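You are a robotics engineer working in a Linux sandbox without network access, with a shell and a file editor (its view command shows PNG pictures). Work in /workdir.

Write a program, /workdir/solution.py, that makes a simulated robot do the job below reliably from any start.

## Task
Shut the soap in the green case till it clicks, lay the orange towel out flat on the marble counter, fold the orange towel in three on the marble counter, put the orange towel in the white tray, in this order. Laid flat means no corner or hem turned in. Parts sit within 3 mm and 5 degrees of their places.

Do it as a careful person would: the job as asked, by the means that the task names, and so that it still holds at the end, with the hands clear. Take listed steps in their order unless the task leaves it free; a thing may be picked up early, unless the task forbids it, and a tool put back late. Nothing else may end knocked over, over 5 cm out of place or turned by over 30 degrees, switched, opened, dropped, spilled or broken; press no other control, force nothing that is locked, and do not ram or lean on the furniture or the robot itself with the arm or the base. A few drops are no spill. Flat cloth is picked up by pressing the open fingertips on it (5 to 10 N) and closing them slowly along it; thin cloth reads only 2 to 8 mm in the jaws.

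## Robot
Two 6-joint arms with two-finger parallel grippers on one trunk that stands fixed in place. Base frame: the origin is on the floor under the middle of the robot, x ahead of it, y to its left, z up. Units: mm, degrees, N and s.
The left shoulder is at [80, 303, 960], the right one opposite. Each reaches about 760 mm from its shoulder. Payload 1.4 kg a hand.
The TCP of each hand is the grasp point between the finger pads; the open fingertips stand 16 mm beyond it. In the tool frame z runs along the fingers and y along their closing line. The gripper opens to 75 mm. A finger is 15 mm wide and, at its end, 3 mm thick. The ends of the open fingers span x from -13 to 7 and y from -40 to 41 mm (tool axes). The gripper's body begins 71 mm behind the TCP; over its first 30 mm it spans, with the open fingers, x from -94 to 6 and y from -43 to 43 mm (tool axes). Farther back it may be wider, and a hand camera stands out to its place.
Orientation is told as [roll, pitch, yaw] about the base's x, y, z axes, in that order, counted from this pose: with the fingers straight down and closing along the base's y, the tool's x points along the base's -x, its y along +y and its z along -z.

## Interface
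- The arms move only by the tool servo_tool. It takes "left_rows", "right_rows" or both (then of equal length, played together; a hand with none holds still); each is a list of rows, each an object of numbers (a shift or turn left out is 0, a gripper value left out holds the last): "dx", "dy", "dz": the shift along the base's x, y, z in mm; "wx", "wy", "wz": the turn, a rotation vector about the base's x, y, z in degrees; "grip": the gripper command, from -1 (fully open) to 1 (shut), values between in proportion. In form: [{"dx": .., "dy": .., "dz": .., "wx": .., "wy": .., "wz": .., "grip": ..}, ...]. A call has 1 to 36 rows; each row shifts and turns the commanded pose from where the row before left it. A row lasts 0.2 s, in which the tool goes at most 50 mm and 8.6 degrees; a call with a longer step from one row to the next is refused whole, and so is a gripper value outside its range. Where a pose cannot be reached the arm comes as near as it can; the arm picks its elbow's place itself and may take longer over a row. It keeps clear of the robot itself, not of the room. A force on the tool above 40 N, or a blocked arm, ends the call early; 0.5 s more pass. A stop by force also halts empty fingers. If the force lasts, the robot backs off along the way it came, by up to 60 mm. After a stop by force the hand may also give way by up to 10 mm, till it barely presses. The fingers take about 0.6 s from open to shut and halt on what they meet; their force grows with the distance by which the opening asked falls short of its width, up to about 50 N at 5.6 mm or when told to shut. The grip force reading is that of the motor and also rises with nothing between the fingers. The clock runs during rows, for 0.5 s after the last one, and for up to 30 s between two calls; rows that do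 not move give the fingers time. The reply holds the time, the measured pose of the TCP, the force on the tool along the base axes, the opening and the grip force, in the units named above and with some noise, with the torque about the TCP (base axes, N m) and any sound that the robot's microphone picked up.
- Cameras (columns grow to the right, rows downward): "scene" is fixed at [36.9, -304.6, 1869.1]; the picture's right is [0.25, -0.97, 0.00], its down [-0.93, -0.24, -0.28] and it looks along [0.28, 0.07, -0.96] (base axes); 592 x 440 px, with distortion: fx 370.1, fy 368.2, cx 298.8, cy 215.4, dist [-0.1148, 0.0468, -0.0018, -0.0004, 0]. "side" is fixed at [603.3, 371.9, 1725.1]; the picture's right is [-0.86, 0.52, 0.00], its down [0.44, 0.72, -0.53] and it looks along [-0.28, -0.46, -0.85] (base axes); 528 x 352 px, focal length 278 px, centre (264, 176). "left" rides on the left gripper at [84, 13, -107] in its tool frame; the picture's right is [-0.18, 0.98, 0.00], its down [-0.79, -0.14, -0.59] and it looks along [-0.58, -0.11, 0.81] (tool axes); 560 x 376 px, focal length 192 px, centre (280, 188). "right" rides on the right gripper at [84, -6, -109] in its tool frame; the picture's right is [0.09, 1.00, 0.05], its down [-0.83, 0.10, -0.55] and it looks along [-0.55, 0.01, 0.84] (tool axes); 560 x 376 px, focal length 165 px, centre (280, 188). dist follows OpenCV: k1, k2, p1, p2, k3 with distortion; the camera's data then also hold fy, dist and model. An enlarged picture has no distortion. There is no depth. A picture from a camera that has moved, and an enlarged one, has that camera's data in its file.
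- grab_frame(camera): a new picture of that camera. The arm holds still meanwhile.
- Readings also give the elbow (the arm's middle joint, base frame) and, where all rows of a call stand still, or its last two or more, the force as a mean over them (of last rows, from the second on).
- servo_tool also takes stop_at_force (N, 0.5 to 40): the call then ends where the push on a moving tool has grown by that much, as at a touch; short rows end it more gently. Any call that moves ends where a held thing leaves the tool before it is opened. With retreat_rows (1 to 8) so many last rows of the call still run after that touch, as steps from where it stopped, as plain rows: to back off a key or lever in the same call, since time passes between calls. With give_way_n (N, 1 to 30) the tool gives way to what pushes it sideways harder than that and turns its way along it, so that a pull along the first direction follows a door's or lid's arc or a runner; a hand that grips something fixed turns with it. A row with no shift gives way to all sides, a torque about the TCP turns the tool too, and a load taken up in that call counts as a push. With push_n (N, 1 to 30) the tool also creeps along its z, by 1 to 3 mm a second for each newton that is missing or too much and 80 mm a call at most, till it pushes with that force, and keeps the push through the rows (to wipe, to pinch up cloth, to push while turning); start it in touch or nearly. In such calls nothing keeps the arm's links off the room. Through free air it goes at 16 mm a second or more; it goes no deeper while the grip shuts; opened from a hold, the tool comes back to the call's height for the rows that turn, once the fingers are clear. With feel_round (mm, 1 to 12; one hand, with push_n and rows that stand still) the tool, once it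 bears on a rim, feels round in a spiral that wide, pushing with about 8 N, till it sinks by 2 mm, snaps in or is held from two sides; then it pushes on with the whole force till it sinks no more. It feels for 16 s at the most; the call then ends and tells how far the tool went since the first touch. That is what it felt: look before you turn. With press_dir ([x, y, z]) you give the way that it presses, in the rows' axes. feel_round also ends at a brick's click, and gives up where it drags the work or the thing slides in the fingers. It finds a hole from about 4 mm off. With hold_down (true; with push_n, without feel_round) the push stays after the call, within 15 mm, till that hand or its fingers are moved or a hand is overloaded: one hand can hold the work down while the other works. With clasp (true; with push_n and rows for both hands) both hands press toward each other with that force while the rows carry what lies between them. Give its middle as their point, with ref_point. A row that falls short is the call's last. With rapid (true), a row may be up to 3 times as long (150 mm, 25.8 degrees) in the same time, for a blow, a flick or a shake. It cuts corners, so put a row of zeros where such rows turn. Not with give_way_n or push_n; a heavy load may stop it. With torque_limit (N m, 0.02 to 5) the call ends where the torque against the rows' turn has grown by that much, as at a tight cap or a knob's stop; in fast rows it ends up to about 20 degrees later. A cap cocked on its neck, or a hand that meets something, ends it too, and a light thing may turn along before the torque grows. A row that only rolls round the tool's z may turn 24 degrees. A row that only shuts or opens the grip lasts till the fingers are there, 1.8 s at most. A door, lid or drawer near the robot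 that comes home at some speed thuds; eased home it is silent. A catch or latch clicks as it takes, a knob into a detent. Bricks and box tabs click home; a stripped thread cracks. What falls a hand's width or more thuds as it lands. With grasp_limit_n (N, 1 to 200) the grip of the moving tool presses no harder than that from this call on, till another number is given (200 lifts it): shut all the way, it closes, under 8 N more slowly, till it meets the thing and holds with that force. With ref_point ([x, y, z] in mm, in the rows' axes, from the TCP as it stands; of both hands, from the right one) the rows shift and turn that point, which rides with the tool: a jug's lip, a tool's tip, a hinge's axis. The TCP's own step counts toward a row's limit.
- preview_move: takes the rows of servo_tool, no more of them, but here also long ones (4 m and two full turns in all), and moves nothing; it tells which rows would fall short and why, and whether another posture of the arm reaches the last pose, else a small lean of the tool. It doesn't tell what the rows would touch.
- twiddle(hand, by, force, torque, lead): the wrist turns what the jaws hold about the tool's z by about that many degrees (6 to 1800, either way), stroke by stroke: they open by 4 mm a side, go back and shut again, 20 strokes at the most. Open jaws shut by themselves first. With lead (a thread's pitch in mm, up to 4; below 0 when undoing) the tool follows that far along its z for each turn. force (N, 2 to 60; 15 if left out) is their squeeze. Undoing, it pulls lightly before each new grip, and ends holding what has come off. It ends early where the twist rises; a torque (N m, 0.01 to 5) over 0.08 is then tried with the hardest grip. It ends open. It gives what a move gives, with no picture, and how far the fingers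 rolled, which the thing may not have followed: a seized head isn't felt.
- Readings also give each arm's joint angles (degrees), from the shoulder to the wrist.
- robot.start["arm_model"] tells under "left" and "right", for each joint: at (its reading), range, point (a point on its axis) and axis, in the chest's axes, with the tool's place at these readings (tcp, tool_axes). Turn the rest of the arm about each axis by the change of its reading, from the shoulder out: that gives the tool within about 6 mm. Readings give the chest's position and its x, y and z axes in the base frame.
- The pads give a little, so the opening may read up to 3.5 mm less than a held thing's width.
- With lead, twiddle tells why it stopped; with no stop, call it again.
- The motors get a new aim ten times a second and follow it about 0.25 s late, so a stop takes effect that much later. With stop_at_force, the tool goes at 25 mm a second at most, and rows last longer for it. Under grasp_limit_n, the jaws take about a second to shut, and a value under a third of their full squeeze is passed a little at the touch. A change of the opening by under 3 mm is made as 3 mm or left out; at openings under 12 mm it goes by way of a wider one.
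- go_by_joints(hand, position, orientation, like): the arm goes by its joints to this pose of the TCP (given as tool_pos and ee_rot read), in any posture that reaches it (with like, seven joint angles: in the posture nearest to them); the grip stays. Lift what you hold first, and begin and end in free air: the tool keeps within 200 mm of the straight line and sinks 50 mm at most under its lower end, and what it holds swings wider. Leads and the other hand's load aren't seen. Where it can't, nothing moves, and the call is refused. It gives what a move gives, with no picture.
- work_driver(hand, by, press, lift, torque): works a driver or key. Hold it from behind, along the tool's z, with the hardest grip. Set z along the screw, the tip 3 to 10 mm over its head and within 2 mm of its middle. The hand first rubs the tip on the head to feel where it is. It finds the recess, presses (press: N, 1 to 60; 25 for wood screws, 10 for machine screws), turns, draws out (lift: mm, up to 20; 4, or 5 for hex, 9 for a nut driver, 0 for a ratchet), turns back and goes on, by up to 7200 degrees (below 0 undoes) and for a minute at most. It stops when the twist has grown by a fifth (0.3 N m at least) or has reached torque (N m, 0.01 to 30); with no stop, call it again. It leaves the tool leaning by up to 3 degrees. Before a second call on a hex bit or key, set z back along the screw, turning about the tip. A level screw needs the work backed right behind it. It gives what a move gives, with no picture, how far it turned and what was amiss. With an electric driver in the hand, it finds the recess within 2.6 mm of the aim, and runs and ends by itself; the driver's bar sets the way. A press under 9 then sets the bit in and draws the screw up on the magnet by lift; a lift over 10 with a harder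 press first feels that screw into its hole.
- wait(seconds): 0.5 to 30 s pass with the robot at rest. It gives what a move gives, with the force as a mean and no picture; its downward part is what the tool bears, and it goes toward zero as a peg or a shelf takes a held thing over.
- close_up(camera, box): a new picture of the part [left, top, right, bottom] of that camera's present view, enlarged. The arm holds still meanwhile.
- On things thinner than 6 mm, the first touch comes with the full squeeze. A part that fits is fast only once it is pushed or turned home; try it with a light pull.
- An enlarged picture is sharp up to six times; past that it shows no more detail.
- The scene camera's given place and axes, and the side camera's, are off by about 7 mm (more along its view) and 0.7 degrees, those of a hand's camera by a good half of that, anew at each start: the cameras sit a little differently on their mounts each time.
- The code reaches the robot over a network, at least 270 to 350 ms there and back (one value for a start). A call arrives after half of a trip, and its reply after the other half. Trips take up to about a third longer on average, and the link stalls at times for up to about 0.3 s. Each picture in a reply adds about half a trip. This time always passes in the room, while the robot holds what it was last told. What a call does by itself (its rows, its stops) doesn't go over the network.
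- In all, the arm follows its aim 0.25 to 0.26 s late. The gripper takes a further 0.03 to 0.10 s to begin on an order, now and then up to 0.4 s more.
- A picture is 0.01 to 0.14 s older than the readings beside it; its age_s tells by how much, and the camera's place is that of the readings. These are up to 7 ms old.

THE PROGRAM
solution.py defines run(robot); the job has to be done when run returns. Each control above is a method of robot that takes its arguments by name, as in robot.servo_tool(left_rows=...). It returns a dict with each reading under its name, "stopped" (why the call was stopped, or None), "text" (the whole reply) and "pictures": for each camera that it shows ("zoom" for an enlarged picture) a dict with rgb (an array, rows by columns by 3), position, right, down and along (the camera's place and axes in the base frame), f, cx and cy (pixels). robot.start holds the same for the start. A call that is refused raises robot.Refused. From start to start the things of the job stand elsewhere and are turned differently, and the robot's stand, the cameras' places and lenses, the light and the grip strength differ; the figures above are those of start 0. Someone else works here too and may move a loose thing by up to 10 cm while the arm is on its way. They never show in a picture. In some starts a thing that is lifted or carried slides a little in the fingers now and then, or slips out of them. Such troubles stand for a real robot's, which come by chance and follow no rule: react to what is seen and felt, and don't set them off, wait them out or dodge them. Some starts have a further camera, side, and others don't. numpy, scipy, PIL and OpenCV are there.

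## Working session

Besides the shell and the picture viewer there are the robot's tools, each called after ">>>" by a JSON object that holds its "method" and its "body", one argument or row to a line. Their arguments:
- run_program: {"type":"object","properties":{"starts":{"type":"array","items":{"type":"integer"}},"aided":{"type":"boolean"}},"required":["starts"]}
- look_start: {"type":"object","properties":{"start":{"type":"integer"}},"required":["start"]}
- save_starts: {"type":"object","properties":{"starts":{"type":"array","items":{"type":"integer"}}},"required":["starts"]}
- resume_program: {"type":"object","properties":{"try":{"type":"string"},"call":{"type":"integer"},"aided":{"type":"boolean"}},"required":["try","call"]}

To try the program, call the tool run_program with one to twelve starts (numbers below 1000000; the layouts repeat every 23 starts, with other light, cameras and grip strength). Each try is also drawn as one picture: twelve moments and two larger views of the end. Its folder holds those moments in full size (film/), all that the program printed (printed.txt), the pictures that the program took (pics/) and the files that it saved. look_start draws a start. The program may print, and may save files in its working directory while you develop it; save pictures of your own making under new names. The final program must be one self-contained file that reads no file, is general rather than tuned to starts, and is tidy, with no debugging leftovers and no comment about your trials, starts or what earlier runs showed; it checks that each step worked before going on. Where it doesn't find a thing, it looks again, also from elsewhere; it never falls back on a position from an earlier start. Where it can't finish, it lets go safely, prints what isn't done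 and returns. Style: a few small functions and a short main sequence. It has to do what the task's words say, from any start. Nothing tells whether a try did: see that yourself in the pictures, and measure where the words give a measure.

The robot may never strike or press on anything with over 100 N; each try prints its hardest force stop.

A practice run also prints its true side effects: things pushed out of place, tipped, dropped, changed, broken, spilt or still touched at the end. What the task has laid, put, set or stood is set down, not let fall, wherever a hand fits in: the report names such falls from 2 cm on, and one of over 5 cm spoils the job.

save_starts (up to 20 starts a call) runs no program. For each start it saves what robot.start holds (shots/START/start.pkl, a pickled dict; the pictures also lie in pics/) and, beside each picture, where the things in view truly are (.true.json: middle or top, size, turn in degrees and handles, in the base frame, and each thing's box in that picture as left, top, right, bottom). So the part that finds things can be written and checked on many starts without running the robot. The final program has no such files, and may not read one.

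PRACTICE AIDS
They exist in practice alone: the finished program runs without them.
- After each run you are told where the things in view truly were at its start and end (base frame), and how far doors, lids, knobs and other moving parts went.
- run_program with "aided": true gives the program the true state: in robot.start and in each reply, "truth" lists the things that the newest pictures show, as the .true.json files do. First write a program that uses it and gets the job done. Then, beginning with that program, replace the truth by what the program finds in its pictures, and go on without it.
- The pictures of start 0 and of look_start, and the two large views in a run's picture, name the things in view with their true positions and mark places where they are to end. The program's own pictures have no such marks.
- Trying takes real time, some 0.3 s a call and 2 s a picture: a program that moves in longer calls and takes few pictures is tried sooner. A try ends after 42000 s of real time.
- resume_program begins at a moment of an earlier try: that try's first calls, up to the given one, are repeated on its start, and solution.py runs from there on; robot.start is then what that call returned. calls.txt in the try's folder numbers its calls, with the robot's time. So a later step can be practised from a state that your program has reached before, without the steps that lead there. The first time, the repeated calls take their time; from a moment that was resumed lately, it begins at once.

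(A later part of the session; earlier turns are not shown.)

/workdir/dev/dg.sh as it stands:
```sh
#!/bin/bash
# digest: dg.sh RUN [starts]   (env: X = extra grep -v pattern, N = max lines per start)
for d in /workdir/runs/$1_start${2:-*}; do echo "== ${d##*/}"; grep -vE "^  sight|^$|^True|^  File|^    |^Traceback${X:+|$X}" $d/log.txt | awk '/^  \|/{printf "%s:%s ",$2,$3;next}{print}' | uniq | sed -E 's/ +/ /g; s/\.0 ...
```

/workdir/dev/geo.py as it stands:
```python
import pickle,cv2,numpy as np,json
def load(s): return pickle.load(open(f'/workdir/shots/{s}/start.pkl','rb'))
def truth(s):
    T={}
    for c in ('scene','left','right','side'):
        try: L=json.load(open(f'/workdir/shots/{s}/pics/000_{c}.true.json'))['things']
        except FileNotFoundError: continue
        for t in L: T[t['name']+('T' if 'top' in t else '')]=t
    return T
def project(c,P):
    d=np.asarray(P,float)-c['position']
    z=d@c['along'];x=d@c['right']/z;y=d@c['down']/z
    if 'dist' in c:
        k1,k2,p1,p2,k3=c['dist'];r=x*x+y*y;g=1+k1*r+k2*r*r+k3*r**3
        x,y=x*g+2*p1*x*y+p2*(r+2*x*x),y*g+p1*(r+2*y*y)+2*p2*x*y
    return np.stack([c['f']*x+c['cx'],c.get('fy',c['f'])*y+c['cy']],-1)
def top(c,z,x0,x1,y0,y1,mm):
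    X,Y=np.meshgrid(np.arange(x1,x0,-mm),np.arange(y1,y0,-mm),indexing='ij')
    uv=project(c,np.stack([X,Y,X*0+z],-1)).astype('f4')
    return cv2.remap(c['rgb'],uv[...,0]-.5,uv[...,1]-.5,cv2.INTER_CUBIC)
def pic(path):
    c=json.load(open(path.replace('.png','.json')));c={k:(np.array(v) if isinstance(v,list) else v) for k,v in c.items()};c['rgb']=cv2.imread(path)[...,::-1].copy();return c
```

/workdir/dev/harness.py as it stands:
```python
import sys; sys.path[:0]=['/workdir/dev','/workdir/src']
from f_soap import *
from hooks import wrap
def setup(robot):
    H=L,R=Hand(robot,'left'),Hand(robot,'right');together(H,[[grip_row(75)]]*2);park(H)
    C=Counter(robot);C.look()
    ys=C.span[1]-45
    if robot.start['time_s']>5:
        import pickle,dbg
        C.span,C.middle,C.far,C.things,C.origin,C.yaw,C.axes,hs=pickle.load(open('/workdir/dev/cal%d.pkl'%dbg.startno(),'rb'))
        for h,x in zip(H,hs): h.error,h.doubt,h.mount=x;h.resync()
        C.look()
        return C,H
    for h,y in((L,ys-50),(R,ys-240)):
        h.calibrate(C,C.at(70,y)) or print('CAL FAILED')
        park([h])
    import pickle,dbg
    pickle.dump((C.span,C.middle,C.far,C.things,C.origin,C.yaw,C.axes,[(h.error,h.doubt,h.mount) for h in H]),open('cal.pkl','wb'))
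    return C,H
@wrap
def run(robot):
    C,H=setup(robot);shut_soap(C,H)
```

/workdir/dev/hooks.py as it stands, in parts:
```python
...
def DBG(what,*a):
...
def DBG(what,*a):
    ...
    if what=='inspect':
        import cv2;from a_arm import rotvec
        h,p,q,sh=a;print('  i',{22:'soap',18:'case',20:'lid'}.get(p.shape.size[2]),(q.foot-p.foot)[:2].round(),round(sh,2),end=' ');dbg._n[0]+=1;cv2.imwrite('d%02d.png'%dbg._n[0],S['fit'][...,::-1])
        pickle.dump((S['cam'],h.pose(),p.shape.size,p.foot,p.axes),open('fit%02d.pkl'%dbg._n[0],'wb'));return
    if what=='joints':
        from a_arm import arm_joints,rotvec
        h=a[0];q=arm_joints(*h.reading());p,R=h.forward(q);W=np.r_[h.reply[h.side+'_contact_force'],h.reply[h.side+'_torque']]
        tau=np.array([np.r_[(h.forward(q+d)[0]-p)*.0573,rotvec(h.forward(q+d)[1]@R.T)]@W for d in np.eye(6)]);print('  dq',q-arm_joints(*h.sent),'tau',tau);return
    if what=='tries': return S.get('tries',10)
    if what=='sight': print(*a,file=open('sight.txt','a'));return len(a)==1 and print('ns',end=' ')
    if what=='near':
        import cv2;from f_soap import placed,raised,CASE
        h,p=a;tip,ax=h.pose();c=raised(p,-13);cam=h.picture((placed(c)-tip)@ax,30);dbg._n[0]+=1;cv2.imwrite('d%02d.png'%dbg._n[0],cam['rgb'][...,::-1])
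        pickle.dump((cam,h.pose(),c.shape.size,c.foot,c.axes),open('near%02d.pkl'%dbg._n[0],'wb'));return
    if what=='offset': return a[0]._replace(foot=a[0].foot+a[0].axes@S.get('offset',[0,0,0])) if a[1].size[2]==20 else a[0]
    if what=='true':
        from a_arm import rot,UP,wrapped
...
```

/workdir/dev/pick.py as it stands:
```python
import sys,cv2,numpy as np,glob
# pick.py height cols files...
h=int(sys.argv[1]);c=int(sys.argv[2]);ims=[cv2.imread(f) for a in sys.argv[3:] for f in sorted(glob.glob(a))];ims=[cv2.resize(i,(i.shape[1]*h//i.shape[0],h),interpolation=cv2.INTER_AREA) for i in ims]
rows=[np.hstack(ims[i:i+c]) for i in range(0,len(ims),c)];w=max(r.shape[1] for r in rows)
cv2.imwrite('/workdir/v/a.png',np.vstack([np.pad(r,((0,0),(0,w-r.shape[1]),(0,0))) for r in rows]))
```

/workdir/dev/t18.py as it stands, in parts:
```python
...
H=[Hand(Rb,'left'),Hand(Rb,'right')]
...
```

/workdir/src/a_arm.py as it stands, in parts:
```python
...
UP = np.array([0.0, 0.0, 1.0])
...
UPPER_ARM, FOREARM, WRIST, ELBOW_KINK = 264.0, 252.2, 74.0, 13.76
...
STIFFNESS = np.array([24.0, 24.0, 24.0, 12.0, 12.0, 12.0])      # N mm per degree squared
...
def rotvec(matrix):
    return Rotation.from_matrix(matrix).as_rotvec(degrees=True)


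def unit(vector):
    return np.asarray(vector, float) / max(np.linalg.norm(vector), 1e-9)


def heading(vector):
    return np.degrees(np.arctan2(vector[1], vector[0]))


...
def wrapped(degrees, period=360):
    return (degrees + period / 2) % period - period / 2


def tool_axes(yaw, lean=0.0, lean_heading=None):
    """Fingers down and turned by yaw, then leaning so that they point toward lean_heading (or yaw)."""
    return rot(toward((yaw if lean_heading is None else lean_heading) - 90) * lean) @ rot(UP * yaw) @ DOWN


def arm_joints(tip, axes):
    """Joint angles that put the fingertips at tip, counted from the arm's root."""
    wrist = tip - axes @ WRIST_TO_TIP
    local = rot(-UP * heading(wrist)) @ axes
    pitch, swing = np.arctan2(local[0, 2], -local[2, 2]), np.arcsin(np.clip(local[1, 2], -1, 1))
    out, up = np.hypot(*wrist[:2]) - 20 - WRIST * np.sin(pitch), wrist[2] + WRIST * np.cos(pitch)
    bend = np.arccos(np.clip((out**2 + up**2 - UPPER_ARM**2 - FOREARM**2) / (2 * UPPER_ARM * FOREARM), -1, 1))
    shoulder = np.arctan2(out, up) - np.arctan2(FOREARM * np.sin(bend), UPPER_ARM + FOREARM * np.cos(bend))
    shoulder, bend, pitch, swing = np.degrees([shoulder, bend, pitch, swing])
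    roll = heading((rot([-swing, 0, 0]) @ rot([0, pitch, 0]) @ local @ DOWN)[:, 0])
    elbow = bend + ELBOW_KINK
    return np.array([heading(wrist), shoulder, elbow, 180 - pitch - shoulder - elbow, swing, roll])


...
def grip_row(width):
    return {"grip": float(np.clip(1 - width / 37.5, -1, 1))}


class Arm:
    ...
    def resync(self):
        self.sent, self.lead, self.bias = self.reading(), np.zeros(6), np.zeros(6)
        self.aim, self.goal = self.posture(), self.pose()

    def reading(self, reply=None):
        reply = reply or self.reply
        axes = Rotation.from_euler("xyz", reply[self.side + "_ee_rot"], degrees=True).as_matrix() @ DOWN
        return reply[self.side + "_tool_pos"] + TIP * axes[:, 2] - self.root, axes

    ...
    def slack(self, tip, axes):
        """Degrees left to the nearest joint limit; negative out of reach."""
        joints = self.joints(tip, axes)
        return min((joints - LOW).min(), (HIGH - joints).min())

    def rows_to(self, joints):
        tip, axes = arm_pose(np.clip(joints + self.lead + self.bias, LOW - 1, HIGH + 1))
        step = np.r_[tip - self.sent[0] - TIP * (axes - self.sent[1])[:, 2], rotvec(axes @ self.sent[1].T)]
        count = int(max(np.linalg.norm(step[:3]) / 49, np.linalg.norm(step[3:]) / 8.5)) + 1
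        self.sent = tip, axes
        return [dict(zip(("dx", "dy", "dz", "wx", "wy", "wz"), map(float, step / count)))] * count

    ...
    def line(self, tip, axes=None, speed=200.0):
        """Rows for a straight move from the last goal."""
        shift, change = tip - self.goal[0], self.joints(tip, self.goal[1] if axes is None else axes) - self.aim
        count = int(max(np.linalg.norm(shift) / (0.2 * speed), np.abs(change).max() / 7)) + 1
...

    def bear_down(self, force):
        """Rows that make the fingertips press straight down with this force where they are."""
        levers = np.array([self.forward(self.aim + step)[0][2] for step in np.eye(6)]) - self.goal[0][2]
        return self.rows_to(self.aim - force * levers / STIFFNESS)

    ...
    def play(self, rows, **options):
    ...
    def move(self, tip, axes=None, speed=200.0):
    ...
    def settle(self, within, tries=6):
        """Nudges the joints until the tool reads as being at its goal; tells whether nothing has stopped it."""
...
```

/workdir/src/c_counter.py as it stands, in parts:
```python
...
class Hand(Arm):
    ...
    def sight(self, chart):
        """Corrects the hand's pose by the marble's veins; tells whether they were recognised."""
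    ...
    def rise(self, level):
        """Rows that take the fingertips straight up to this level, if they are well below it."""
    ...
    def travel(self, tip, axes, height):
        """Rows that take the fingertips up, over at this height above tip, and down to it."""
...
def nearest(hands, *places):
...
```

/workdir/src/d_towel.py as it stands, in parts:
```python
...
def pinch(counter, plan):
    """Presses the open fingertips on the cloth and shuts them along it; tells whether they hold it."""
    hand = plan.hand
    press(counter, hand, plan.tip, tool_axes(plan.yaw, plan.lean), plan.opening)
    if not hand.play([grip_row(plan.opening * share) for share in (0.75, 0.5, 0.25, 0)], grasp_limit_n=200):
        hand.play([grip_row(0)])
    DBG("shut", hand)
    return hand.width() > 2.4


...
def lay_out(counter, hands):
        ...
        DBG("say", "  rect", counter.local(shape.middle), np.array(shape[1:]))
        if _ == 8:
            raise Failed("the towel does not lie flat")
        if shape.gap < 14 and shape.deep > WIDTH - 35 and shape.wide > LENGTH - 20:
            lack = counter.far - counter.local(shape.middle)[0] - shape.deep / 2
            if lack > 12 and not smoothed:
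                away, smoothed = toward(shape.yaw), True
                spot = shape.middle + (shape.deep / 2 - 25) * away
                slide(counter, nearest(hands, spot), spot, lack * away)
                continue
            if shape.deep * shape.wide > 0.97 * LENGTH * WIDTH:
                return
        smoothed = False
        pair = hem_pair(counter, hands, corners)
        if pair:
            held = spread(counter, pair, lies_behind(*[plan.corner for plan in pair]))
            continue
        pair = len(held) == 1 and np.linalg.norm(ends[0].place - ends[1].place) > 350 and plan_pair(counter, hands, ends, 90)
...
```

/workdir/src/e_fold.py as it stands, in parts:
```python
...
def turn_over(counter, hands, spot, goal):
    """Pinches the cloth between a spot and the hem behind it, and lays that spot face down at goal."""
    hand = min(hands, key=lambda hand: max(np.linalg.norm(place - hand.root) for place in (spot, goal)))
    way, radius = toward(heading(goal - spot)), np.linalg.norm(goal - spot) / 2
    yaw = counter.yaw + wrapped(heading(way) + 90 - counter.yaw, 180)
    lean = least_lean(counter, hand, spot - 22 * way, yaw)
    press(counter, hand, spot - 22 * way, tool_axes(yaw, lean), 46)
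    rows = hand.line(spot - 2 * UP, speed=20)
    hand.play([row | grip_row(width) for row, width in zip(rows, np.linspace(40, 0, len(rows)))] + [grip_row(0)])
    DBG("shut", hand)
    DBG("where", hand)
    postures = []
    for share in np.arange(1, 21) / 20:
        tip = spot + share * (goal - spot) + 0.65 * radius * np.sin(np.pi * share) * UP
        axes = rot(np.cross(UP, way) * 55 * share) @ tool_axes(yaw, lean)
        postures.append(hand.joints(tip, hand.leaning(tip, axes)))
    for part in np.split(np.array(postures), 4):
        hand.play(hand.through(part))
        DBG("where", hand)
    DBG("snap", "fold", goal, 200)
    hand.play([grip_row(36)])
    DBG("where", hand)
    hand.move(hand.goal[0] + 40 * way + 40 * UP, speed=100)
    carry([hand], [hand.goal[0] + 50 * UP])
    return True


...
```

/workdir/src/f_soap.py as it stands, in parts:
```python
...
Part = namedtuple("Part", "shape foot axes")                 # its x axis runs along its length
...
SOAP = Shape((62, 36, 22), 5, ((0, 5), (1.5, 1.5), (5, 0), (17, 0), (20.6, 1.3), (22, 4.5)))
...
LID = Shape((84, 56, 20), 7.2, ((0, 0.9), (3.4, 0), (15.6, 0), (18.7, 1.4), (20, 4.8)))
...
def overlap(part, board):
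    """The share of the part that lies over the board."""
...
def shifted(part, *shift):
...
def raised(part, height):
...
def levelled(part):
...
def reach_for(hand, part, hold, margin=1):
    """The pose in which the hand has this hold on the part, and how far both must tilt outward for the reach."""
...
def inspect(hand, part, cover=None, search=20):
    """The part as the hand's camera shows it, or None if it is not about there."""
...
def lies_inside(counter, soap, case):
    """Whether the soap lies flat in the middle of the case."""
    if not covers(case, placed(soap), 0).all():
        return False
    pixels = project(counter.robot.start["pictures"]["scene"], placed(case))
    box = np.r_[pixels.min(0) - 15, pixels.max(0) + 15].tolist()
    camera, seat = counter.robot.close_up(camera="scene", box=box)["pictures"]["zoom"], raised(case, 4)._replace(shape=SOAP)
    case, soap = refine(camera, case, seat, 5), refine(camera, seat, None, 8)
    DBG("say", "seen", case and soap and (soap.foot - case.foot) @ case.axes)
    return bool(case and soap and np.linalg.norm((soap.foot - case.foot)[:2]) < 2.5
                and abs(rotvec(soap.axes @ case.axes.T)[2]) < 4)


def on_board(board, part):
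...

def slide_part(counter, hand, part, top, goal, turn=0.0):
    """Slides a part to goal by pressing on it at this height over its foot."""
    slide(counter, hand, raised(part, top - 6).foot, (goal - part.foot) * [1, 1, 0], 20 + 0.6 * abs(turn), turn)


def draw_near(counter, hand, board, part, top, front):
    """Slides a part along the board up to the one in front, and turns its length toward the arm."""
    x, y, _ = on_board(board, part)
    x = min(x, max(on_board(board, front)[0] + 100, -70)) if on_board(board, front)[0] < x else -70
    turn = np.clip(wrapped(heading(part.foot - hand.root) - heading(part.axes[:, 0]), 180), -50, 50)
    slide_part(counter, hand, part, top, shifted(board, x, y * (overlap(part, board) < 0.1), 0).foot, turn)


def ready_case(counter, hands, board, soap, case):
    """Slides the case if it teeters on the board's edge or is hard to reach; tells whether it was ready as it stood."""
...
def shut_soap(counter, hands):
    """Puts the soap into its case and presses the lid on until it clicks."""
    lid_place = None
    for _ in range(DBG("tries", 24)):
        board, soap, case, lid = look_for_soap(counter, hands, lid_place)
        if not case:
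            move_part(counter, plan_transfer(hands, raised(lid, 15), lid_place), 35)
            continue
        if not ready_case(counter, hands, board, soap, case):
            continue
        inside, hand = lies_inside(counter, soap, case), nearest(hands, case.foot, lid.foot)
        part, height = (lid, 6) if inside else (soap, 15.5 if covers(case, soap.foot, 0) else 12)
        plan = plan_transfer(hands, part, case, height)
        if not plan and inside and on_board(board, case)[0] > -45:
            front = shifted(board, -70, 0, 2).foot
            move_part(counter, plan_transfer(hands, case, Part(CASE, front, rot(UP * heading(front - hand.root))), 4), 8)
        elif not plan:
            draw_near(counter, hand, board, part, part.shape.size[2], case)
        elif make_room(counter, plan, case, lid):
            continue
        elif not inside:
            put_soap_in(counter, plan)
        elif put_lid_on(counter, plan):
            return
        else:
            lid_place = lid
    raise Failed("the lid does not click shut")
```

View /workdir/v/a.png

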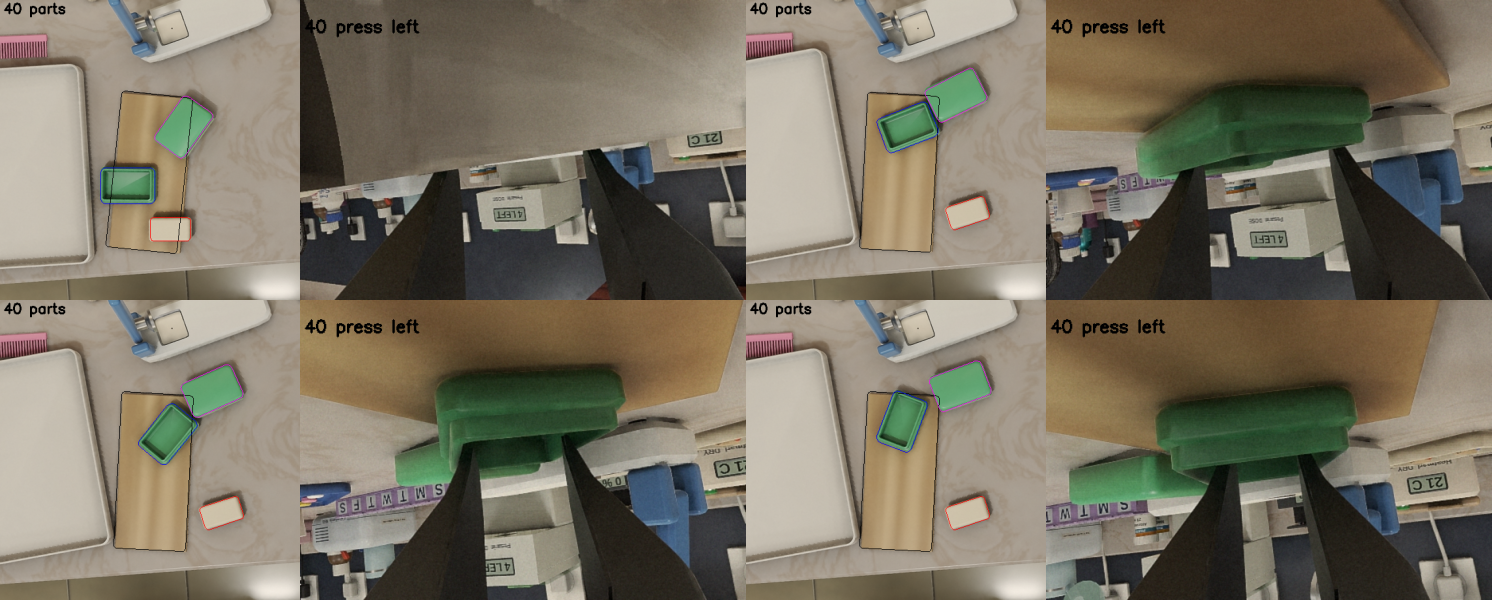

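```bash
cd /workdir && for r in 041 042 043 045 046; do for d in runs/${r}_start*; do [ $d = runs/046_start40 ] && continue; grep -h "slid" $d/log.txt | sed -E "s/ +/ /g; s/^/${d#runs\/}/" | cut -c1-200 | head -6; done; done
cat > dev/t25.py <<'E'
from t18 import *
h=H[0]
for roll in (0,30,45,60,75,90,110):
    o=[]
    for lean in (0,10,20,30,35,40,45,50,55):
        rs=[r for r in range(400,800,2) if min(h.slack(np.r_[h.root[:2]+[r,0],z],tool_axes(roll,lean,0)) for z in (780,815))>2]
        o.append(max(rs))
    print(roll,o)
for a in range(0,91,10):
    o=[]
    for tl in (0,6):
      for L in (30,35):
        rs=[r for r in range(400,800,4) if any(reach_for(h,Part(LID,np.r_[h.root[:2]+[r,0],770],rot(UP*a)),(UP*8,tool_axes(0,l)),3)[2]<=tl for l in (L,))]
        o.append(max(rs))
    print('a',a,o)
E
cd dev && python t25.py
```

```text
042_start22 pinch left at [158. 267.] yaw 12 lean 10 err [ 1.4 0.3 15.7] 11.0 slid err [30.4 -5.1 19.3] F [1.3, -0.1, 5.9] cake [1.1 3. 7. ] -3.0 0 case ([490.0, 264.0, 786.0], 0)
042_start22 pinch left at [243. 257.] yaw -23 lean 30 err [ 8.6 -2.3 11.6] 4.8 slid err [19. -1.6 15.3] F [12.1, -1.9, 1.5] cake [1.2 1.6 7. ] -2.0 0 case ([482.0, 265.0, 786.0], 0)
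043_start11ns pinch left at [131. 134.] yaw -28 lean 5 err [-1.7 -0.7 3.5] 6.4 slid case ([366.0, 84.0, 771.0], -100.0, 0) [484.0, 92.0, 772.0] 112.0
043_start19 pinch left at [80. 76.] yaw -38 lean 5 err [-1.9 -0.4 11.1] 9.4 slid case ([355.0, 32.0, 780.0], -64.0, 0) [543.0, 111.0, 787.0] -142.0
043_start26 pinch left at [141. 137.] yaw -1 lean 20 err [ 2.5 -0.2 8.2] 7.5 slid cake [-0.5 1.3 7. ] -6.0 0 case ([525.0, 186.0, 783.0], -66.0, 0) [709.0, 212.0, 784.0] -63.0
043_start6 pinch left at [137. 165.] yaw -17 lean 5 err [-1.6 1. 6.3] 5.1 slid case ([506.0, 195.0, 778.0], 170.0, 0) [633.0, 226.0, 779.0] -53.0
045_start11ns pinch left at [130. 134.] yaw -28 lean 5 err [0.2 1.1 0.2] 5.5 slid case ([365.0, 80.0, 772.0], -102.0, 0) [484.0, 92.0, 772.0] 112.0
045_start15 pinch left at [151. 30.] yaw -27 lean 30 err [ 8. -2.8 12.5] 5.3 slid case ([578.0, 88.0, 780.0], -23.0, 0) [705.0, 98.0, 781.0] -174.0
045_start15 pinch left at [152. 72.] yaw -40 lean 25 err [ 7.8 -2.8 12.7] 5.6 slid case ([568.0, 84.0, 780.0], -10.0, 0) [705.0, 98.0, 781.0] -174.0
045_start15 pinch left at [142. 67.] yaw -41 lean 25 err [ 6.1 -3.1 12.5] 5.5 slid case ([569.0, 84.0, 780.0], -5.0, 0) [705.0, 98.0, 781.0] -174.0
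045_start15 pinch left at [144. 67.] yaw -40 lean 25 err [ 7.6 -0. 12.2] 4.7 slid case ([570.0, 85.0, 780.0], 1.0, 0) [705.0, 98.0, 781.0] -174.0
045_start15 pinch left at [144. 71.] yaw -40 lean 25 err [ 6.1 -1.4 12.2] 5.8 slid case ([569.0, 87.0, 780.0], 5.0, 0) [705.0, 98.0, 781.0] -174.0
045_start26 pinch left at [152. 134.] yaw -1 lean 45 err [ 6.4 -2.4 9.3] 4.8 slid case ([649.0, 187.0, 783.0], -69.0, 0) [728.0, 217.0, 783.0] -69.0
045_start26 pinch left at [219. 162.] yaw -2 lean 35 err [ 3. -4.4 8.4] 5.4 slid case ([622.0, 188.0, 783.0], -85.0, 0) [730.0, 217.0, 783.0] -69.0
045_start26ns pinch left at [304. 186.] yaw 1 lean 50 err [ 6. -3.6 11.8] 4.8 slid cake [ 1.2 -0.7 7. ] -2.0 0 case ([517.0, 189.0, 783.0], -106.0, 0) [730.0, 218.0, 783.0] -68.0
045_start6 pinch left at [135. 165.] yaw -17 lean 5 err [-0.1 0.2 4.9] 6.4 slid case ([509.0, 215.0, 778.0], 171.0, 0) [633.0, 226.0, 779.0] -53.0
046_start15 pinch left at [151. 30.] yaw -27 lean 30 err [ 7.3 -4.1 11.4] 4.5 slid case ([579.0, 90.0, 780.0], -23.0, 0) [705.0, 98.0, 781.0] -174.0
046_start15 pinch left at [154. 74.] yaw -40 lean 25 err [ 7.5 -2.3 11.2] 6.0 slid case ([566.0, 82.0, 780.0], 8.0, 0) [705.0, 98.0, 781.0] -174.0
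046_start15 pinch left at [44. 67.] yaw -46 lean 10 err [ 0.9 -1.4 11.6] 8.6 slid case ([564.0, 82.0, 780.0], 10.0, 0) [705.0, 98.0, 781.0] -174.0
046_start15 pinch left at [57. 63.] yaw -45 lean 10 err [ 1.6 -0.8 12.1] 8.9 slid case ([567.0, 83.0, 780.0], 11.0, 0) [705.0, 98.0, 781.0] -174.0
046_start15 pinch left at [289. 77.] yaw -35 lean 55 err [ 7.4 -3.1 15.4] 4.0 slid cake [-4.9 -1.4 6. ] -1.0 9 case ([464.0, 24.0, 781.0], 85.0, 9) [707.0, 98.0, 780.0] -173.0
046_start15 pinch left at [39. 11.] yaw -35 lean 10 err [ 4.6 -1.9 13.5] 10.4 slid cake [-0.2 3. 7. ] -1.0 0 case ([500.0, 73.0, 780.0], 86.0, 0) [707.0, 98.0, 780.0] -173.0
046_start6 pinch left at [135. 165.] yaw -17 lean 5 err [-0.9 1.5 3.8] 6.3 slid case ([509.0, 215.0, 778.0], 171.0, 0) [633.0, 226.0, 779.0] -53.0
0 [472, 516, 562, 610, 632, 654, 674, 694, 712]
30 [478, 522, 568, 614, 636, 658, 678, 698, 716]
45 [484, 528, 574, 620, 642, 664, 684, 702, 720]
60 [492, 538, 584, 628, 650, 672, 690, 708, 724]
75 [504, 548, 594, 638, 660, 680, 698, 716, 730]
90 [514, 560, 606, 650, 670, 690, 706, 722, 736]
110 [530, 576, 620, 664, 684, 702, 718, 732, 744]
a 0 [604, 628, 632, 652]
a 10 [600, 624, 632, 652]
a 20 [596, 620, 624, 648]
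a 30 [592, 612, 620, 636]
a 40 [580, 596, 608, 624]
a 50 [568, 584, 596, 612]
a 60 [552, 564, 584, 592]
a 70 [536, 544, 564, 572]
a 80 [520, 520, 548, 548]
a 90 [500, 492, 532, 528]
```

```bash
cd /workdir && for d in runs/04[56]_start*; do grep -ho "case [-0-9]* [-0-9]* [-0-9]*% t[0-9]* [0-9]*;  soap [^;]*;seen.*" $d/log.txt | sed -E "s/ +/ /g; s/^/${d#runs\/} /" | cut -c1-120 ; done; N=40 W=250 dev/dg.sh 046 15 | tail -22
```

```text
046_start15 case -1 -2 0% t0 100; soap 0 -2 1% t2 99;seen [ 0.6 -0.1 4. ]
046_start15 case -1 -1 0% t0 100; soap -0 2 0% t0 99;seen [0.6 2.3 4. ]
046_start15 case -1 -0 0% t0 100; soap -0 3 0% t1 100;seen [0.4 3.4 4. ]
046_start15 case -0 -0 0% t0 100; soap -1 0 1% t9 100;seen [-0.3 2.4 4.1]
046_start2 case 1 -0 0% t0 100; soap 2 0 0% t0 100;seen [0.8 0.7 4. ]
046_start6 case 1 -1 0% t0 100; soap -4 2 0% t1 100;seen [-5.1 3.5 4. ]
046_start6 case -1 -2 0% t0 100; soap -1 0 0% t0 100;seen [0.3 1.7 4. ]
046_start6 case -1 -2 0% t0 100; soap -1 0 0% t0 100;seen [0.3 1.7 4. ]
 case -0 0 2% t0 94; down cake [-0 -0 14.] -1 0 
 free cake [-0.9 0.5 7 ] -4 0 
part:0.038 part:0.034 part:0.053 part:0.049 case -1 -2 0% t0 100; soap 0 -2 1% t2 99;seen [0.6 -0.1 4 ]
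take 5 left -30
 soap 4 -0 2% t4 97;w 35.8
 soap -1 1 3% t0 97; case -10 -6 2% t0 99; case -0 0 2% t0 98; down cake [1.3 0.5 37 ] 0 1 
 case -1 -0 2% t0 98; case 1 -0 2% t0 98; down cake [-0 -0 19.] 0 1 
 case -1 0 2% t0 90; case 2 -1 2% t0 88; case -0 1 2% t0 92; down cake [0.5 -1.3 7 ] -1 1 
 free cake [-0.8 -1.8 7 ] 0 0 
part:0.039 part:0.035 part:0.056 part:0.049 case -1 -1 0% t0 100; soap -0 2 0% t0 99;seen [0.6 2.3 4 ]
take 4 left -25
 case 1 2 0% t0 88;w 55.4
 case 0 0 1% t0 73; free cake [0.4 -3.1 7 ] -1 0 
part:0.039 part:0.033 part:0.053 part:0.050 case -1 -0 0% t0 100; soap -0 3 0% t1 100;seen [0.4 3.4 4 ]
take 1 left -10
 soap 5 -1 2% t4 95;w 35.5
stopped: stopped in row 3 (left hand): the held thing left the tool; the commanded p []
 free cake [-0.9 -2.7 13 ] 0 23 
part:0.032 part:0.033 part:0.052 part:0.050 case -0 -0 0% t0 100; soap -1 0 1% t9 100;seen [-0.3 2.4 4.1]
 pinch left at [289 77.] yaw -35 lean 55 err [7.4 -3.1 15.4] 4 slid cake [-4.9 -1.4 6 ] -1 9 case ([464 24 781] 85 9) [707 98 780] -173
part:0.037 part:0.036 part:0.050 part:0.050 pinch left at [39 11.] yaw -35 lean 10 err [4.6 -1.9 13.5] 10.4 slid cake [-0.2 3 7 ] -1 0 case ([500 73 780] 86 0) [707 98 780] -173
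a_arm.Failed: the lid does not click shut
```

```bash
cd /workdir && python - <<'E'
import re
def sub(f,a,b,n=1):
    s=open(f).read();assert a in s,(f,a);open(f,'w').write(s.replace(a,b,n))
def cut(f,name,new):
    s=open(f).read();m=re.search(r'^def %s\(.*?(?=^\S|\Z)'%name,s.replace('\ndef %s('%name,'\ndef %s('%name),re.S|re.M)
    i=s.index('def %s('%name);j=re.search(r'^\S',s[i+4:].split('\n',1)[1],re.M);k=i+4+len(s[i+4:].split('\n',1)[0])+1+j.start() if j else len(s)
    open(f,'w').write(s[:i]+(new.strip('\n')+'\n\n\n' if new else '')+s[k:])
open('dev/ed.py','w').write('''import re
def sub(f,a,b,n=1):
    f='/workdir/'+f;s=open(f).read();assert a in s,(f,a);open(f,'w').write(s.replace(a,b,n))
def cut(f,name,new):
    f='/workdir/'+f;s=open(f).read();i=s.index('\\ndef %s('%name)+1;e=s.index('\\n',i)+1;j=re.search(r'^\\S',s[e:],re.M);k=e+j.start() if j else len(s)
    open(f,'w').write(s[:i]+(new.strip('\\n')+'\\n\\n\\n' if new else '')+s[k:])
''')
E
cd dev && python - <<'E'
from ed import *
sub('src/a_arm.py',"(2 * UPPER_ARM * FOREARM), -1, 1))","(2 * UPPER_ARM * FOREARM), -1, 0.965))")
sub('src/a_arm.py',"self.sent, self.lead, self.bias = self.reading(), np.zeros(6), np.zeros(6)","self.sent, (self.lead, self.bias, self.strain) = self.reading(), np.zeros((3, 6))")
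sub('src/a_arm.py',"joints + self.lead + self.bias,","joints + self.lead + self.bias + self.strain,")
sub('src/a_arm.py','''straight down with this force where they are."""''','''straight down with this force from now on."""''')
sub('src/a_arm.py',"        return self.rows_to(self.aim - force * levers / STIFFNESS)","        self.strain = -force * levers / STIFFNESS\n        return self.rows_to(self.aim)")
cut('src/d_towel.py','press','''
def poise(counter, hand, tip, axes, opening):
    """Brings the fingertips, so far open, above a spot."""
    rows = hand.travel(tip + 60 * UP, axes, 70)
    hand.play([rows[0] | grip_row(opening)] + rows[1:])
    hand.sight(counter.view)


def press(hand, tip):
    """Sets the fingertips down on the spot below them."""
    hand.move(tip + 25 * UP, speed=100)
    hand.settle(2.5, 2)
    hand.move(tip - 2 * UP, speed=50)
    DBG("press", hand, tip)
''')
sub('src/d_towel.py',"    press(counter, hand, plan.tip, tool_axes(plan.yaw, plan.lean), plan.opening)\n","    poise(counter, hand, plan.tip, tool_axes(plan.yaw, plan.lean), plan.opening)\n    press(hand, plan.tip)\n")
sub('src/e_fold.py',"    press(counter, hand, spot - 22 * way, tool_axes(yaw, lean), 46)\n","    poise(counter, hand, spot - 22 * way, tool_axes(yaw, lean), 46)\n    press(hand, spot - 22 * way)\n")
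cut('src/d_towel.py','slide','''
def poise_to_slide(counter, hand, spot, shift, opening, yaw, turn=0.0):
    """Poises the hand over a spot; returns its axes for the slide's end, turned as far as the reach allows.

    Far out the hand is shut and lies on its side, which keeps its camera off the counter."""
    reach = heading(spot - hand.root)
    ways = [(opening, tool_axes(yaw, lean), tool_axes(yaw + share * turn, lean))
            for share in (1, 0.75, 0.5) for lean in range(5, 36, 5)]
    ways += [(0, *[tool_axes(reach + 80, lean, reach)] * 2) for lean in range(10, 56, 5)]
    for opening, first, last in ways:
        if all(min(hand.slack(spot + rise, first), hand.slack(spot + shift + rise, last)) > 3 for rise in (-20 * UP, 25 * UP)):
            break
    poise(counter, hand, spot, first, opening)
    return last


def slide(hand, spot, shift, axes):
    """Presses on the thing at the spot below the fingertips and slides it over the counter."""
    press(hand, spot)
    hand.play(hand.bear_down(7) + hand.line(hand.goal[0] + shift + 6 * unit(shift), axes, 50) + [{}])
    DBG("true", hand, "slid")
    hand.play(hand.bear_down(0) + hand.rise(spot[2] + 90))
''')
sub('src/d_towel.py',"                slide(counter, nearest(hands, spot), spot, lack * away)\n","                hand = nearest(hands, spot)\n                slide(hand, spot, lack * away, poise_to_slide(counter, hand, spot, lack * away, 75, heading(spot - hand.root)))\n")
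cut('src/f_soap.py','slide_part','''
def slide_part(counter, hand, part, top, goal, turn=0.0):
    """Slides a part to goal by pressing on it at this height over its foot."""
    reach = heading(part.foot - hand.root)
    yaw = reach + wrapped(heading(part.axes[:, 1]) - reach, 180) * (turn != 0)
    opening = 20 if turn == 0 else 54 if top < SOAP.size[2] else 40
    axes = poise_to_slide(counter, hand, raised(part, top).foot, goal - part.foot, opening, yaw, turn)
    part = inspect(hand, part)
    if part:
        slide(hand, raised(levelled(part), top).foot, (goal - part.foot) * [1, 1, 0], axes)
''')
cut('src/f_soap.py','draw_near','''
def draw_near(counter, hand, board, part, top, front):
    """Slides a part along the board up to the one in front, and turns its length toward the arm."""
    (x, y, _), limit = on_board(board, part), on_board(board, front)[0]
    x = min(x, max(limit + 53 + front.shape.size[0] / 2, -70)) if limit < x else -70
    askew = wrapped(heading(part.foot - hand.root) - heading(part.axes[:, 0]), 180)
    turn = askew - np.clip(askew, -25, 25) if abs(askew) > 40 else 0
    slide_part(counter, hand, part, top, shifted(board, x, y * (overlap(part, board) < 0.1), 0).foot, turn)
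''')
sub('src/f_soap.py','''    return bool(case and soap and np.linalg.norm((soap.foot - case.foot)[:2]) < 2.5
                and abs(rotvec(soap.axes @ case.axes.T)[2]) < 4)''','''    return bool(case and soap and np.linalg.norm((levelled(soap).foot - case.foot)[:2]) < 3.8
                and np.linalg.norm(rotvec(soap.axes @ case.axes.T)) < 5.5)''')
sub('src/f_soap.py',"on_board(board, case)[0] > -45:\n            front = shifted(board, -70, 0, 2).foot","on_board(board, case)[0] > -60:\n            front = shifted(board, -84, 0, 2).foot")
sub('dev/hooks.py',"S.get('tries',10)","S.get('tries',12)")
E
cp harness.py ../solution.py; grep -n "top = 26" -A3 ../src/f_soap.py
```

```text
328:    top = 26 if covers(case, soap.foot, 0) else 6
329-    if 0 < borne < 0.75:
330-        goal = (np.clip(x, -75, 75), 0) if borne > 0.2 else (x + 15 * np.sign(x) * (abs(x) > 120), 1.2 * y)
331-        slide_part(counter, hand, case, top, shifted(board, *goal, 0).foot)
```

>>> {"method": "run_program", "body": {
  "starts": [15,26,40,27],
  "aided": true
}}

```text
start 15: the program ran to its end; ended at 418 s after 195 calls; force stops 0; side effects: soap board on the floor; picture: runs/047_start15/film.png
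truly, at the start (base frame, mm): green soap case middle [574.0, 48.0, 780.0], turned -23.0 degrees; small soap cake middle [467.0, 81.0, 782.0], turned 156.0 degrees; soap case lid middle [705.0, 98.0, 781.0], turned -174.0 degrees; orange towel middle [628.0, -482.0, 784.0], its own corners [[582.0, -396.0, 768.0], [707.0, -476.0, 768.0], [792.0, -470.0, 773.0], [525.0, -561.0, 770.0]], 33% lying open; marble counter top [582.0, 95.0, 765.0], turned -88.0 degrees; white tray top [597.0, 275.0, 769.0], turned 4.0 degrees; white tray middle [597.0, 275.0, 778.0], turned 4.0 degrees
truly, at the end (base frame, mm): green soap case middle [205.0, 12.0, 74.0], turned -35.0 degrees; small soap cake middle [172.0, 63.0, 57.0], turned 113.0 degrees; soap case lid middle [744.0, 120.0, 775.0], turned -172.0 degrees; orange towel middle [628.0, -482.0, 784.0], its own corners [[582.0, -396.0, 768.0], [707.0, -476.0, 768.0], [792.0, -470.0, 773.0], [525.0, -561.0, 770.0]], 33% lying open; marble counter top [582.0, 95.0, 765.0], turned -88.0 degrees; white tray top [597.0, 275.0, 769.0], turned 4.0 degrees
truly, parts that move: top hearing drawer slides from 0 (shut) to 380 (open) mm: 0 at the start, 0 to 0 on the way, 0 at the end; crusher lever turns from 0 (shut) to 80 (open) degrees: 80 at the start, 80 to 80 on the way, 80 at the end; sunday lid turns from 0 (shut) to 115 (open) degrees: -0 at the start, -0 to -0 on the way, -0 at the end; monday lid turns from 0 (shut) to 115 (open) degrees: -0 at the start, -0 to -0 on the way, -0 at the end; tuesday lid turns from 0 (shut) to 115 (open) degrees: -0 at the start, -0 to -0 on the way, -0 at the end; wednesday lid turns from 0 (shut) to 115 (open) degrees: -0 at the start, -0 to -0 on the way, -0 at the end; thursday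 lid turns from 0 (shut) to 115 (open) degrees: -0 at the start, -0 to -0 on the way, -0 at the end; friday lid turns from 0 (shut) to 115 (open) degrees: -0 at the start, -0 to -0 on the way, -0 at the end
None  Failed('the soap, its case or its lid is not in sight')

start 26: the program ran to its end; ended at 361 s after 187 calls; force stops 0; side effects: none; picture: runs/047_start26/film.png
truly, at the start (base frame, mm): green soap case middle [582.0, 154.0, 783.0], turned -36.0 degrees; small soap cake middle [515.0, 191.0, 785.0], turned 5.0 degrees; soap case lid middle [709.0, 212.0, 784.0], turned -63.0 degrees; orange towel middle [640.0, -401.0, 787.0], its own corners [[590.0, -318.0, 771.0], [720.0, -393.0, 771.0], [801.0, -382.0, 774.0], [552.0, -485.0, 774.0]], 32% lying open; marble counter top [581.0, 205.0, 768.0], turned -87.0 degrees; white tray top [592.0, 387.0, 772.0], turned 1.0 degrees; white tray middle [592.0, 387.0, 781.0], turned 1.0 degrees
truly, at the end (base frame, mm): green soap case middle [509.0, 188.0, 783.0], turned -106.0 degrees; small soap cake middle [511.0, 187.0, 790.0], turned 74.0 degrees; soap case lid middle [509.0, 188.0, 796.0], turned -106.0 degrees; orange towel middle [640.0, -401.0, 787.0], its own corners [[590.0, -318.0, 771.0], [720.0, -393.0, 771.0], [801.0, -382.0, 774.0], [552.0, -485.0, 774.0]], 32% lying open; marble counter top [581.0, 205.0, 768.0], turned -87.0 degrees; white tray top [592.0, 387.0, 772.0], turned 1.0 degrees; soap board middle [590.0, 188.0, 771.0], turned -1.0 degrees; white tray middle [592.0, 387.0, 781.0], turned 1.0 degrees; crusher lever middle [783.0, 127.0, 912.0], turned to 80.0 degrees (shut 0.0, open 80.0); tablet crusher middle [774.0, 54.0, 801.0], turned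 -7.0 degrees; top hearing drawer middle [624.0, -8.0, 586.0], slid to 0.0 (shut 0.0, open 380.0); comb middle [777.0, 416.0, 771.0], turned -89.0 degrees; top tablet drawer middle [601.0, 421.0, 586.0], slid to 0.0 (shut 0.0, open 380.0); right hearing aid middle [888.0, 206.0, 777.0], turned -115.0 degrees; hearing aid dish middle [898.0, 227.0, 775.0], turned -115.0 degrees; toothbrush middle [870.0, 379.0, 777.0], turned -126.0 degrees
truly, parts that move: top hearing drawer slides from 0 (shut) to 380 (open) mm: 0 at the start, 0 to 0 on the way, 0 at the end; crusher lever turns from 0 (shut) to 80 (open) degrees: 80 at the start, 80 to 80 on the way, 80 at the end; sunday lid turns from 0 (shut) to 115 (open) degrees: -0 at the start, -0 to -0 on the way, -0 at the end; monday lid turns from 0 (shut) to 115 (open) degrees: -0 at the start, -0 to -0 on the way, -0 at the end; tuesday lid turns from 0 (shut) to 115 (open) degrees: -0 at the start, -0 to -0 on the way, -0 at the end; wednesday lid turns from 0 (shut) to 115 (open) degrees: -0 at the start, -0 to -0 on the way, -0 at the end; thursday lid turns from 0 (shut) to 115 (open) degrees: -0 at the start, -0 to -0 on the way, -0 at the end; friday lid turns from 0 (shut) to 115 (open) degrees: -0 at the start, -0 to -0 on the way, -0 at the end
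None

start 40: the program ran to its end; ended at 492 s after 215 calls; force stops 0; side effects: none; picture: runs/047_start40/film.png
truly, at the start (base frame, mm): green soap case middle [608.0, 184.0, 790.0], turned -1.0 degrees; small soap cake middle [540.0, 119.0, 791.0], turned 0.0 degrees; soap case lid middle [695.0, 97.0, 790.0], turned 54.0 degrees; orange towel middle [672.0, -422.0, 793.0], its own corners [[646.0, -325.0, 777.0], [752.0, -433.0, 777.0], [823.0, -463.0, 790.0], [539.0, -485.0, 778.0]], 35% lying open; marble counter top [629.0, 181.0, 774.0], turned -86.0 degrees; white tray top [635.0, 350.0, 778.0], turned 3.0 degrees; white tray middle [635.0, 350.0, 787.0], turned 3.0 degrees
truly, at the end (base frame, mm): green soap case middle [704.0, 144.0, 790.0], turned -4.0 degrees; small soap cake middle [540.0, 119.0, 791.0], turned 0.0 degrees; soap case lid middle [749.0, 41.0, 784.0], turned 22.0 degrees; orange towel middle [672.0, -422.0, 793.0], its own corners [[646.0, -325.0, 777.0], [752.0, -433.0, 777.0], [823.0, -463.0, 790.0], [539.0, -485.0, 778.0]], 35% lying open; marble counter top [629.0, 181.0, 774.0], turned -86.0 degrees; white tray top [635.0, 350.0, 778.0], turned 3.0 degrees; soap board middle [626.0, 152.0, 777.0], turned -5.0 degrees; crusher lever middle [837.0, 141.0, 919.0], turned to 80.0 degrees (shut 0.0, open 80.0); tablet crusher middle [861.0, 72.0, 807.0], turned 19.0 degrees; white tray middle [635.0, 350.0, 787.0], turned 3.0 degrees; left hearing aid middle [931.0, 243.0, 783.0], turned -55.0 degrees; hearing aid dish middle [944.0, 224.0, 781.0], turned -55.0 degrees; right hearing aid middle [958.0, 205.0, 783.0], turned -55.0 degrees; comb middle [821.0, 395.0, 777.0], turned -88.0 degrees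; rechargeable battery middle [1000.0, 137.0, 799.0], turned 4.0 degrees; rechargeable battery middle [1002.0, 107.0, 799.0], turned 4.0 degrees
truly, parts that move: top hearing drawer slides from 0 (shut) to 380 (open) mm: 0 at the start, 0 to 0 on the way, 0 at the end; crusher lever turns from 0 (shut) to 80 (open) degrees: 80 at the start, 80 to 80 on the way, 80 at the end; sunday lid turns from 0 (shut) to 115 (open) degrees: -0 at the start, -0 to -0 on the way, -0 at the end; monday lid turns from 0 (shut) to 115 (open) degrees: -0 at the start, -0 to -0 on the way, -0 at the end; tuesday lid turns from 0 (shut) to 115 (open) degrees: -0 at the start, -0 to -0 on the way, -0 at the end; wednesday lid turns from 0 (shut) to 115 (open) degrees: -0 at the start, -0 to -0 on the way, -0 at the end; thursday lid turns from 0 (shut) to 115 (open) degrees: -0 at the start, -0 to -0 on the way, -0 at the end; top tablet drawer slides from 0 (shut) to 380 (open) mm: 0 at the start, 0 to 0 on the way, 0 at the end
None  Failed('the lid does not click shut')

start 27: the program ran to its end; ended at 478 s after 205 calls; force stops 0; side effects: none; picture: runs/047_start27/film.png
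truly, at the start (base frame, mm): green soap case middle [567.0, 48.0, 779.0], turned -2.0 degrees; small soap cake middle [448.0, 60.0, 781.0], turned -125.0 degrees; soap case lid middle [643.0, 37.0, 780.0], turned 173.0 degrees; orange towel middle [583.0, -489.0, 783.0], its own corners [[526.0, -412.0, 767.0], [663.0, -468.0, 767.0], [716.0, -468.0, 805.0], [507.0, -578.0, 767.0]], 31% lying open; marble counter top [530.0, 71.0, 764.0], turned -84.0 degrees; white tray top [533.0, 245.0, 768.0], turned 8.0 degrees; white tray middle [533.0, 245.0, 776.0], turned 8.0 degrees; blue face flannel middle [665.0, 476.0, 769.0], its own corners [[643.0, 384.0, 767.0], [644.0, 386.0, 773.0], [614.0, 551.0, 773.0], [611.0, 550.0, 767.0]], 56% lying open; soap board middle [561.0, 50.0, 767.0], turned -2.0 degrees
truly, at the end (base frame, mm): green soap case middle [640.0, 28.0, 779.0], turned -2.0 degrees; small soap cake middle [449.0, 60.0, 781.0], turned -125.0 degrees; soap case lid middle [706.0, 23.0, 777.0], turned 177.0 degrees; orange towel middle [583.0, -489.0, 783.0], its own corners [[526.0, -412.0, 767.0], [663.0, -468.0, 767.0], [716.0, -468.0, 805.0], [507.0, -578.0, 767.0]], 31% lying open; marble counter top [530.0, 71.0, 764.0], turned -84.0 degrees; white tray top [533.0, 245.0, 768.0], turned 8.0 degrees; soap board middle [562.0, 50.0, 767.0], turned -2.0 degrees; crusher lever middle [775.0, 17.0, 908.0], turned to 80.0 degrees (shut 0.0, open 80.0); tablet crusher middle [766.0, -56.0, 797.0], turned -7.0 degrees; left hearing aid middle [831.0, 144.0, 773.0], turned -52.0 degrees; hearing aid dish middle [844.0, 126.0, 771.0], turned -52.0 degrees; right hearing aid middle [859.0, 107.0, 773.0], turned -52.0 degrees; white tray middle [533.0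, 245.0, 776.0], turned 8.0 degrees; rechargeable battery middle [902.0, 38.0, 789.0], turned 6.0 degrees; rechargeable battery middle [905.0, 8.0, 789.0], turned 6.0 degrees; comb middle [739.0, 294.0, 766.0], turned -79.0 degrees
truly, parts that move: top hearing drawer slides from 0 (shut) to 380 (open) mm: 0 at the start, 0 to 0 on the way, 0 at the end; crusher lever turns from 0 (shut) to 80 (open) degrees: 80 at the start, 80 to 80 on the way, 80 at the end; wednesday lid turns from 0 (shut) to 115 (open) degrees: -0 at the start, -0 to -0 on the way, -0 at the end; tuesday lid turns from 0 (shut) to 115 (open) degrees: -0 at the start, -0 to -0 on the way, -0 at the end; thursday lid turns from 0 (shut) to 115 (open) degrees: -0 at the start, -0 to -0 on the way, -0 at the end; monday lid turns from 0 (shut) to 115 (open) degrees: -0 at the start, -0 to -0 on the way, -0 at the end; top tablet drawer slides from 0 (shut) to 380 (open) mm: 0 at the start, 0 to 0 on the way, 0 at the end; sunday lid turns from 0 (shut) to 115 (open) degrees: -0 at the start, -0 to -0 on the way, -0 at the end
None  Failed('the lid does not click shut')
```

```bash
cd /workdir && for s in 15 26 27 40; do echo == $s; grep -E "slid|take|stopped" runs/047_start$s/log.txt | sed -E 's/ +/ /g; s/\.0\b//g; s/\[ /[/g; s/\. / /g; s/,//g' | cut -c1-170 | head -8; done; cd runs/047_start40; python /workdir/dev/pick.py 260 5 d01.png d02.png d03.png d04.png ../047_start27/d0[1-6].png
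```

```text
== 15
 case 1 -1 0% t0 99; pinch left at [153 31.] yaw -27 lean 24 err [2.8 -2.8 1 ] 3.6 slid case ([579 81 780] -24 0) [705 98 781] -174
 case 1 -2 0% t0 100; pinch left at [150 72.] yaw -21 lean 25 err [3.2 0.5 1.3] 3.3 slid case ([554 82 780] 34 0) [705 98 781] -174
take 3 left -20
stopped: stopped in row 3 (left hand): the held thing left the tool; the commanded p []
take 3 left -20
take 3 left -20
ns lid 11 -1 2% t10 100; pinch left at [288 88.] yaw 58 lean 45 err [-2.9 -2.2 -7 ] 2.5 slid cake [-0.9 1.8 7 ] 0 0 case ([351 64 780] 63 0) [744 120 775] -172
== 26
 case -1 -5 -2% t0 100; pinch left at [156 130.] yaw 61 lean 30 err [-1.9 1.1 -1.1] 2.5 slid case ([662 175 783] -37 0) [733 229 782] -49
 case 0 -3 -1% t1 100; pinch left at [232 151.] yaw -36 lean 35 err [2.6 -1.2 -0.3] 3.7 slid case ([599 184 783] -68 0) [734 230 782] -49
take 4 left -25
take 4 left -25
ns lid 2 1 -2% t3 100; pinch left at [309 201.] yaw 68 lean 45 err [1.6 1.4 1.2] 2.7 slid cake [-4.1 -0.1 7 ] -1 0 case ([499 191 783] -106 0) [601 187 784] -46
take 5 left -30
== 27
 case -1 -1 -2% t0 100; pinch left at [189 35.] yaw 51 lean 30 err [0.8 0.4 -1.7] 3.3 slid case ([641 24 779] -3 0) [698 24 777] 177
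ns case 12 1 2% t4 96; pinch left at [258 20.] yaw 52 lean 35 err [2.5 -1.1 6.8] 2.7 slid case ([633 32 779] -4 0) [698 24 777] 177
ns case 12 -0 1% t3 93; pinch left at [254 23.] yaw 52 lean 35 err [2.5 1 3.1] 4 slid case ([635 33 779] -2 0) [698 24 777] 177
ns case 7 2 0% t0 100; pinch left at [233 43.] yaw 53 lean 30 err [3.2 -0 2.7] 3.1 slid case ([647 26 779] -2 0) [704 23 777] 178
ns case 12 1 3% t4 96; pinch left at [266 20.] yaw 52 lean 34 err [4.7 -1.3 7 ] 3.5 slid case ([637 32 779] -2 0) [705 23 777] 178
ns case 8 -0 1% t0 100; pinch left at [253 25.] yaw 52 lean 35 err [2.3 -0.3 3 ] 4.1 slid case ([640 31 779] -2 0) [705 23 777] 177
ns case 13 -0 2% t3 89; pinch left at [263 23.] yaw 52 lean 35 err [1.8 0.3 5.2] 3.4 slid case ([636 31 779] -2 0) [705 23 777] 177
ns case 10 -1 2% t0 100; pinch left at [257 23.] yaw 52 lean 35 err [3.2 -0.4 3.5] 4.2 slid case ([637 31 779] -2 0) [705 23 777] 177
== 40
ns case 7 5 -1% t0 98; pinch left at [133 188.] yaw 66 lean 35 err [1.5 1.1 -1.8] 3 slid case ([710 129 789] 0 0) [747 44 788] 24
 case 10 2 -1% t0 100; pinch left at [234 127.] yaw 62 lean 40 err [-0.5 -0.3 -1.6] 3 slid case ([706 130 789] 0 0) [749 41 784] 22
 case 8 3 -1% t1 100; pinch left at [225 131.] yaw 63 lean 40 err [0.5 0.2 -1.6] 2.1 slid case ([705 132 789] -1 0) [749 41 784] 22
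 case 3 -1 0% t0 100; pinch left at [226 125.] yaw 63 lean 35 err [4 -0.5 8.9] 2 slid case ([702 133 789] -3 0) [749 41 784] 22
 case -0 -0 -2% t1 100; pinch left at [227 126.] yaw 64 lean 35 err [0.8 0.2 7.5] 2.9 slid case ([703 135 789] -3 0) [749 41 784] 22
 case -1 3 -3% t1 100; pinch left at [225 124.] yaw 64 lean 35 err [1.3 0.8 -1.5] 2.5 slid case ([704 135 789] -3 0) [749 41 784] 22
 case -2 1 -4% t1 100; pinch left at [227 127.] yaw 64 lean 35 err [-0.4 1.9 2.5] 1.6 slid case ([702 140 789] -2 0) [749 41 784] 22
 case -1 1 -4% t0 100; pinch left at [224 130.] yaw 64 lean 35 err [2.7 -0.6 11.1] 2.1 slid case ([703 141 790] -3 0) [749 41 784] 22
```

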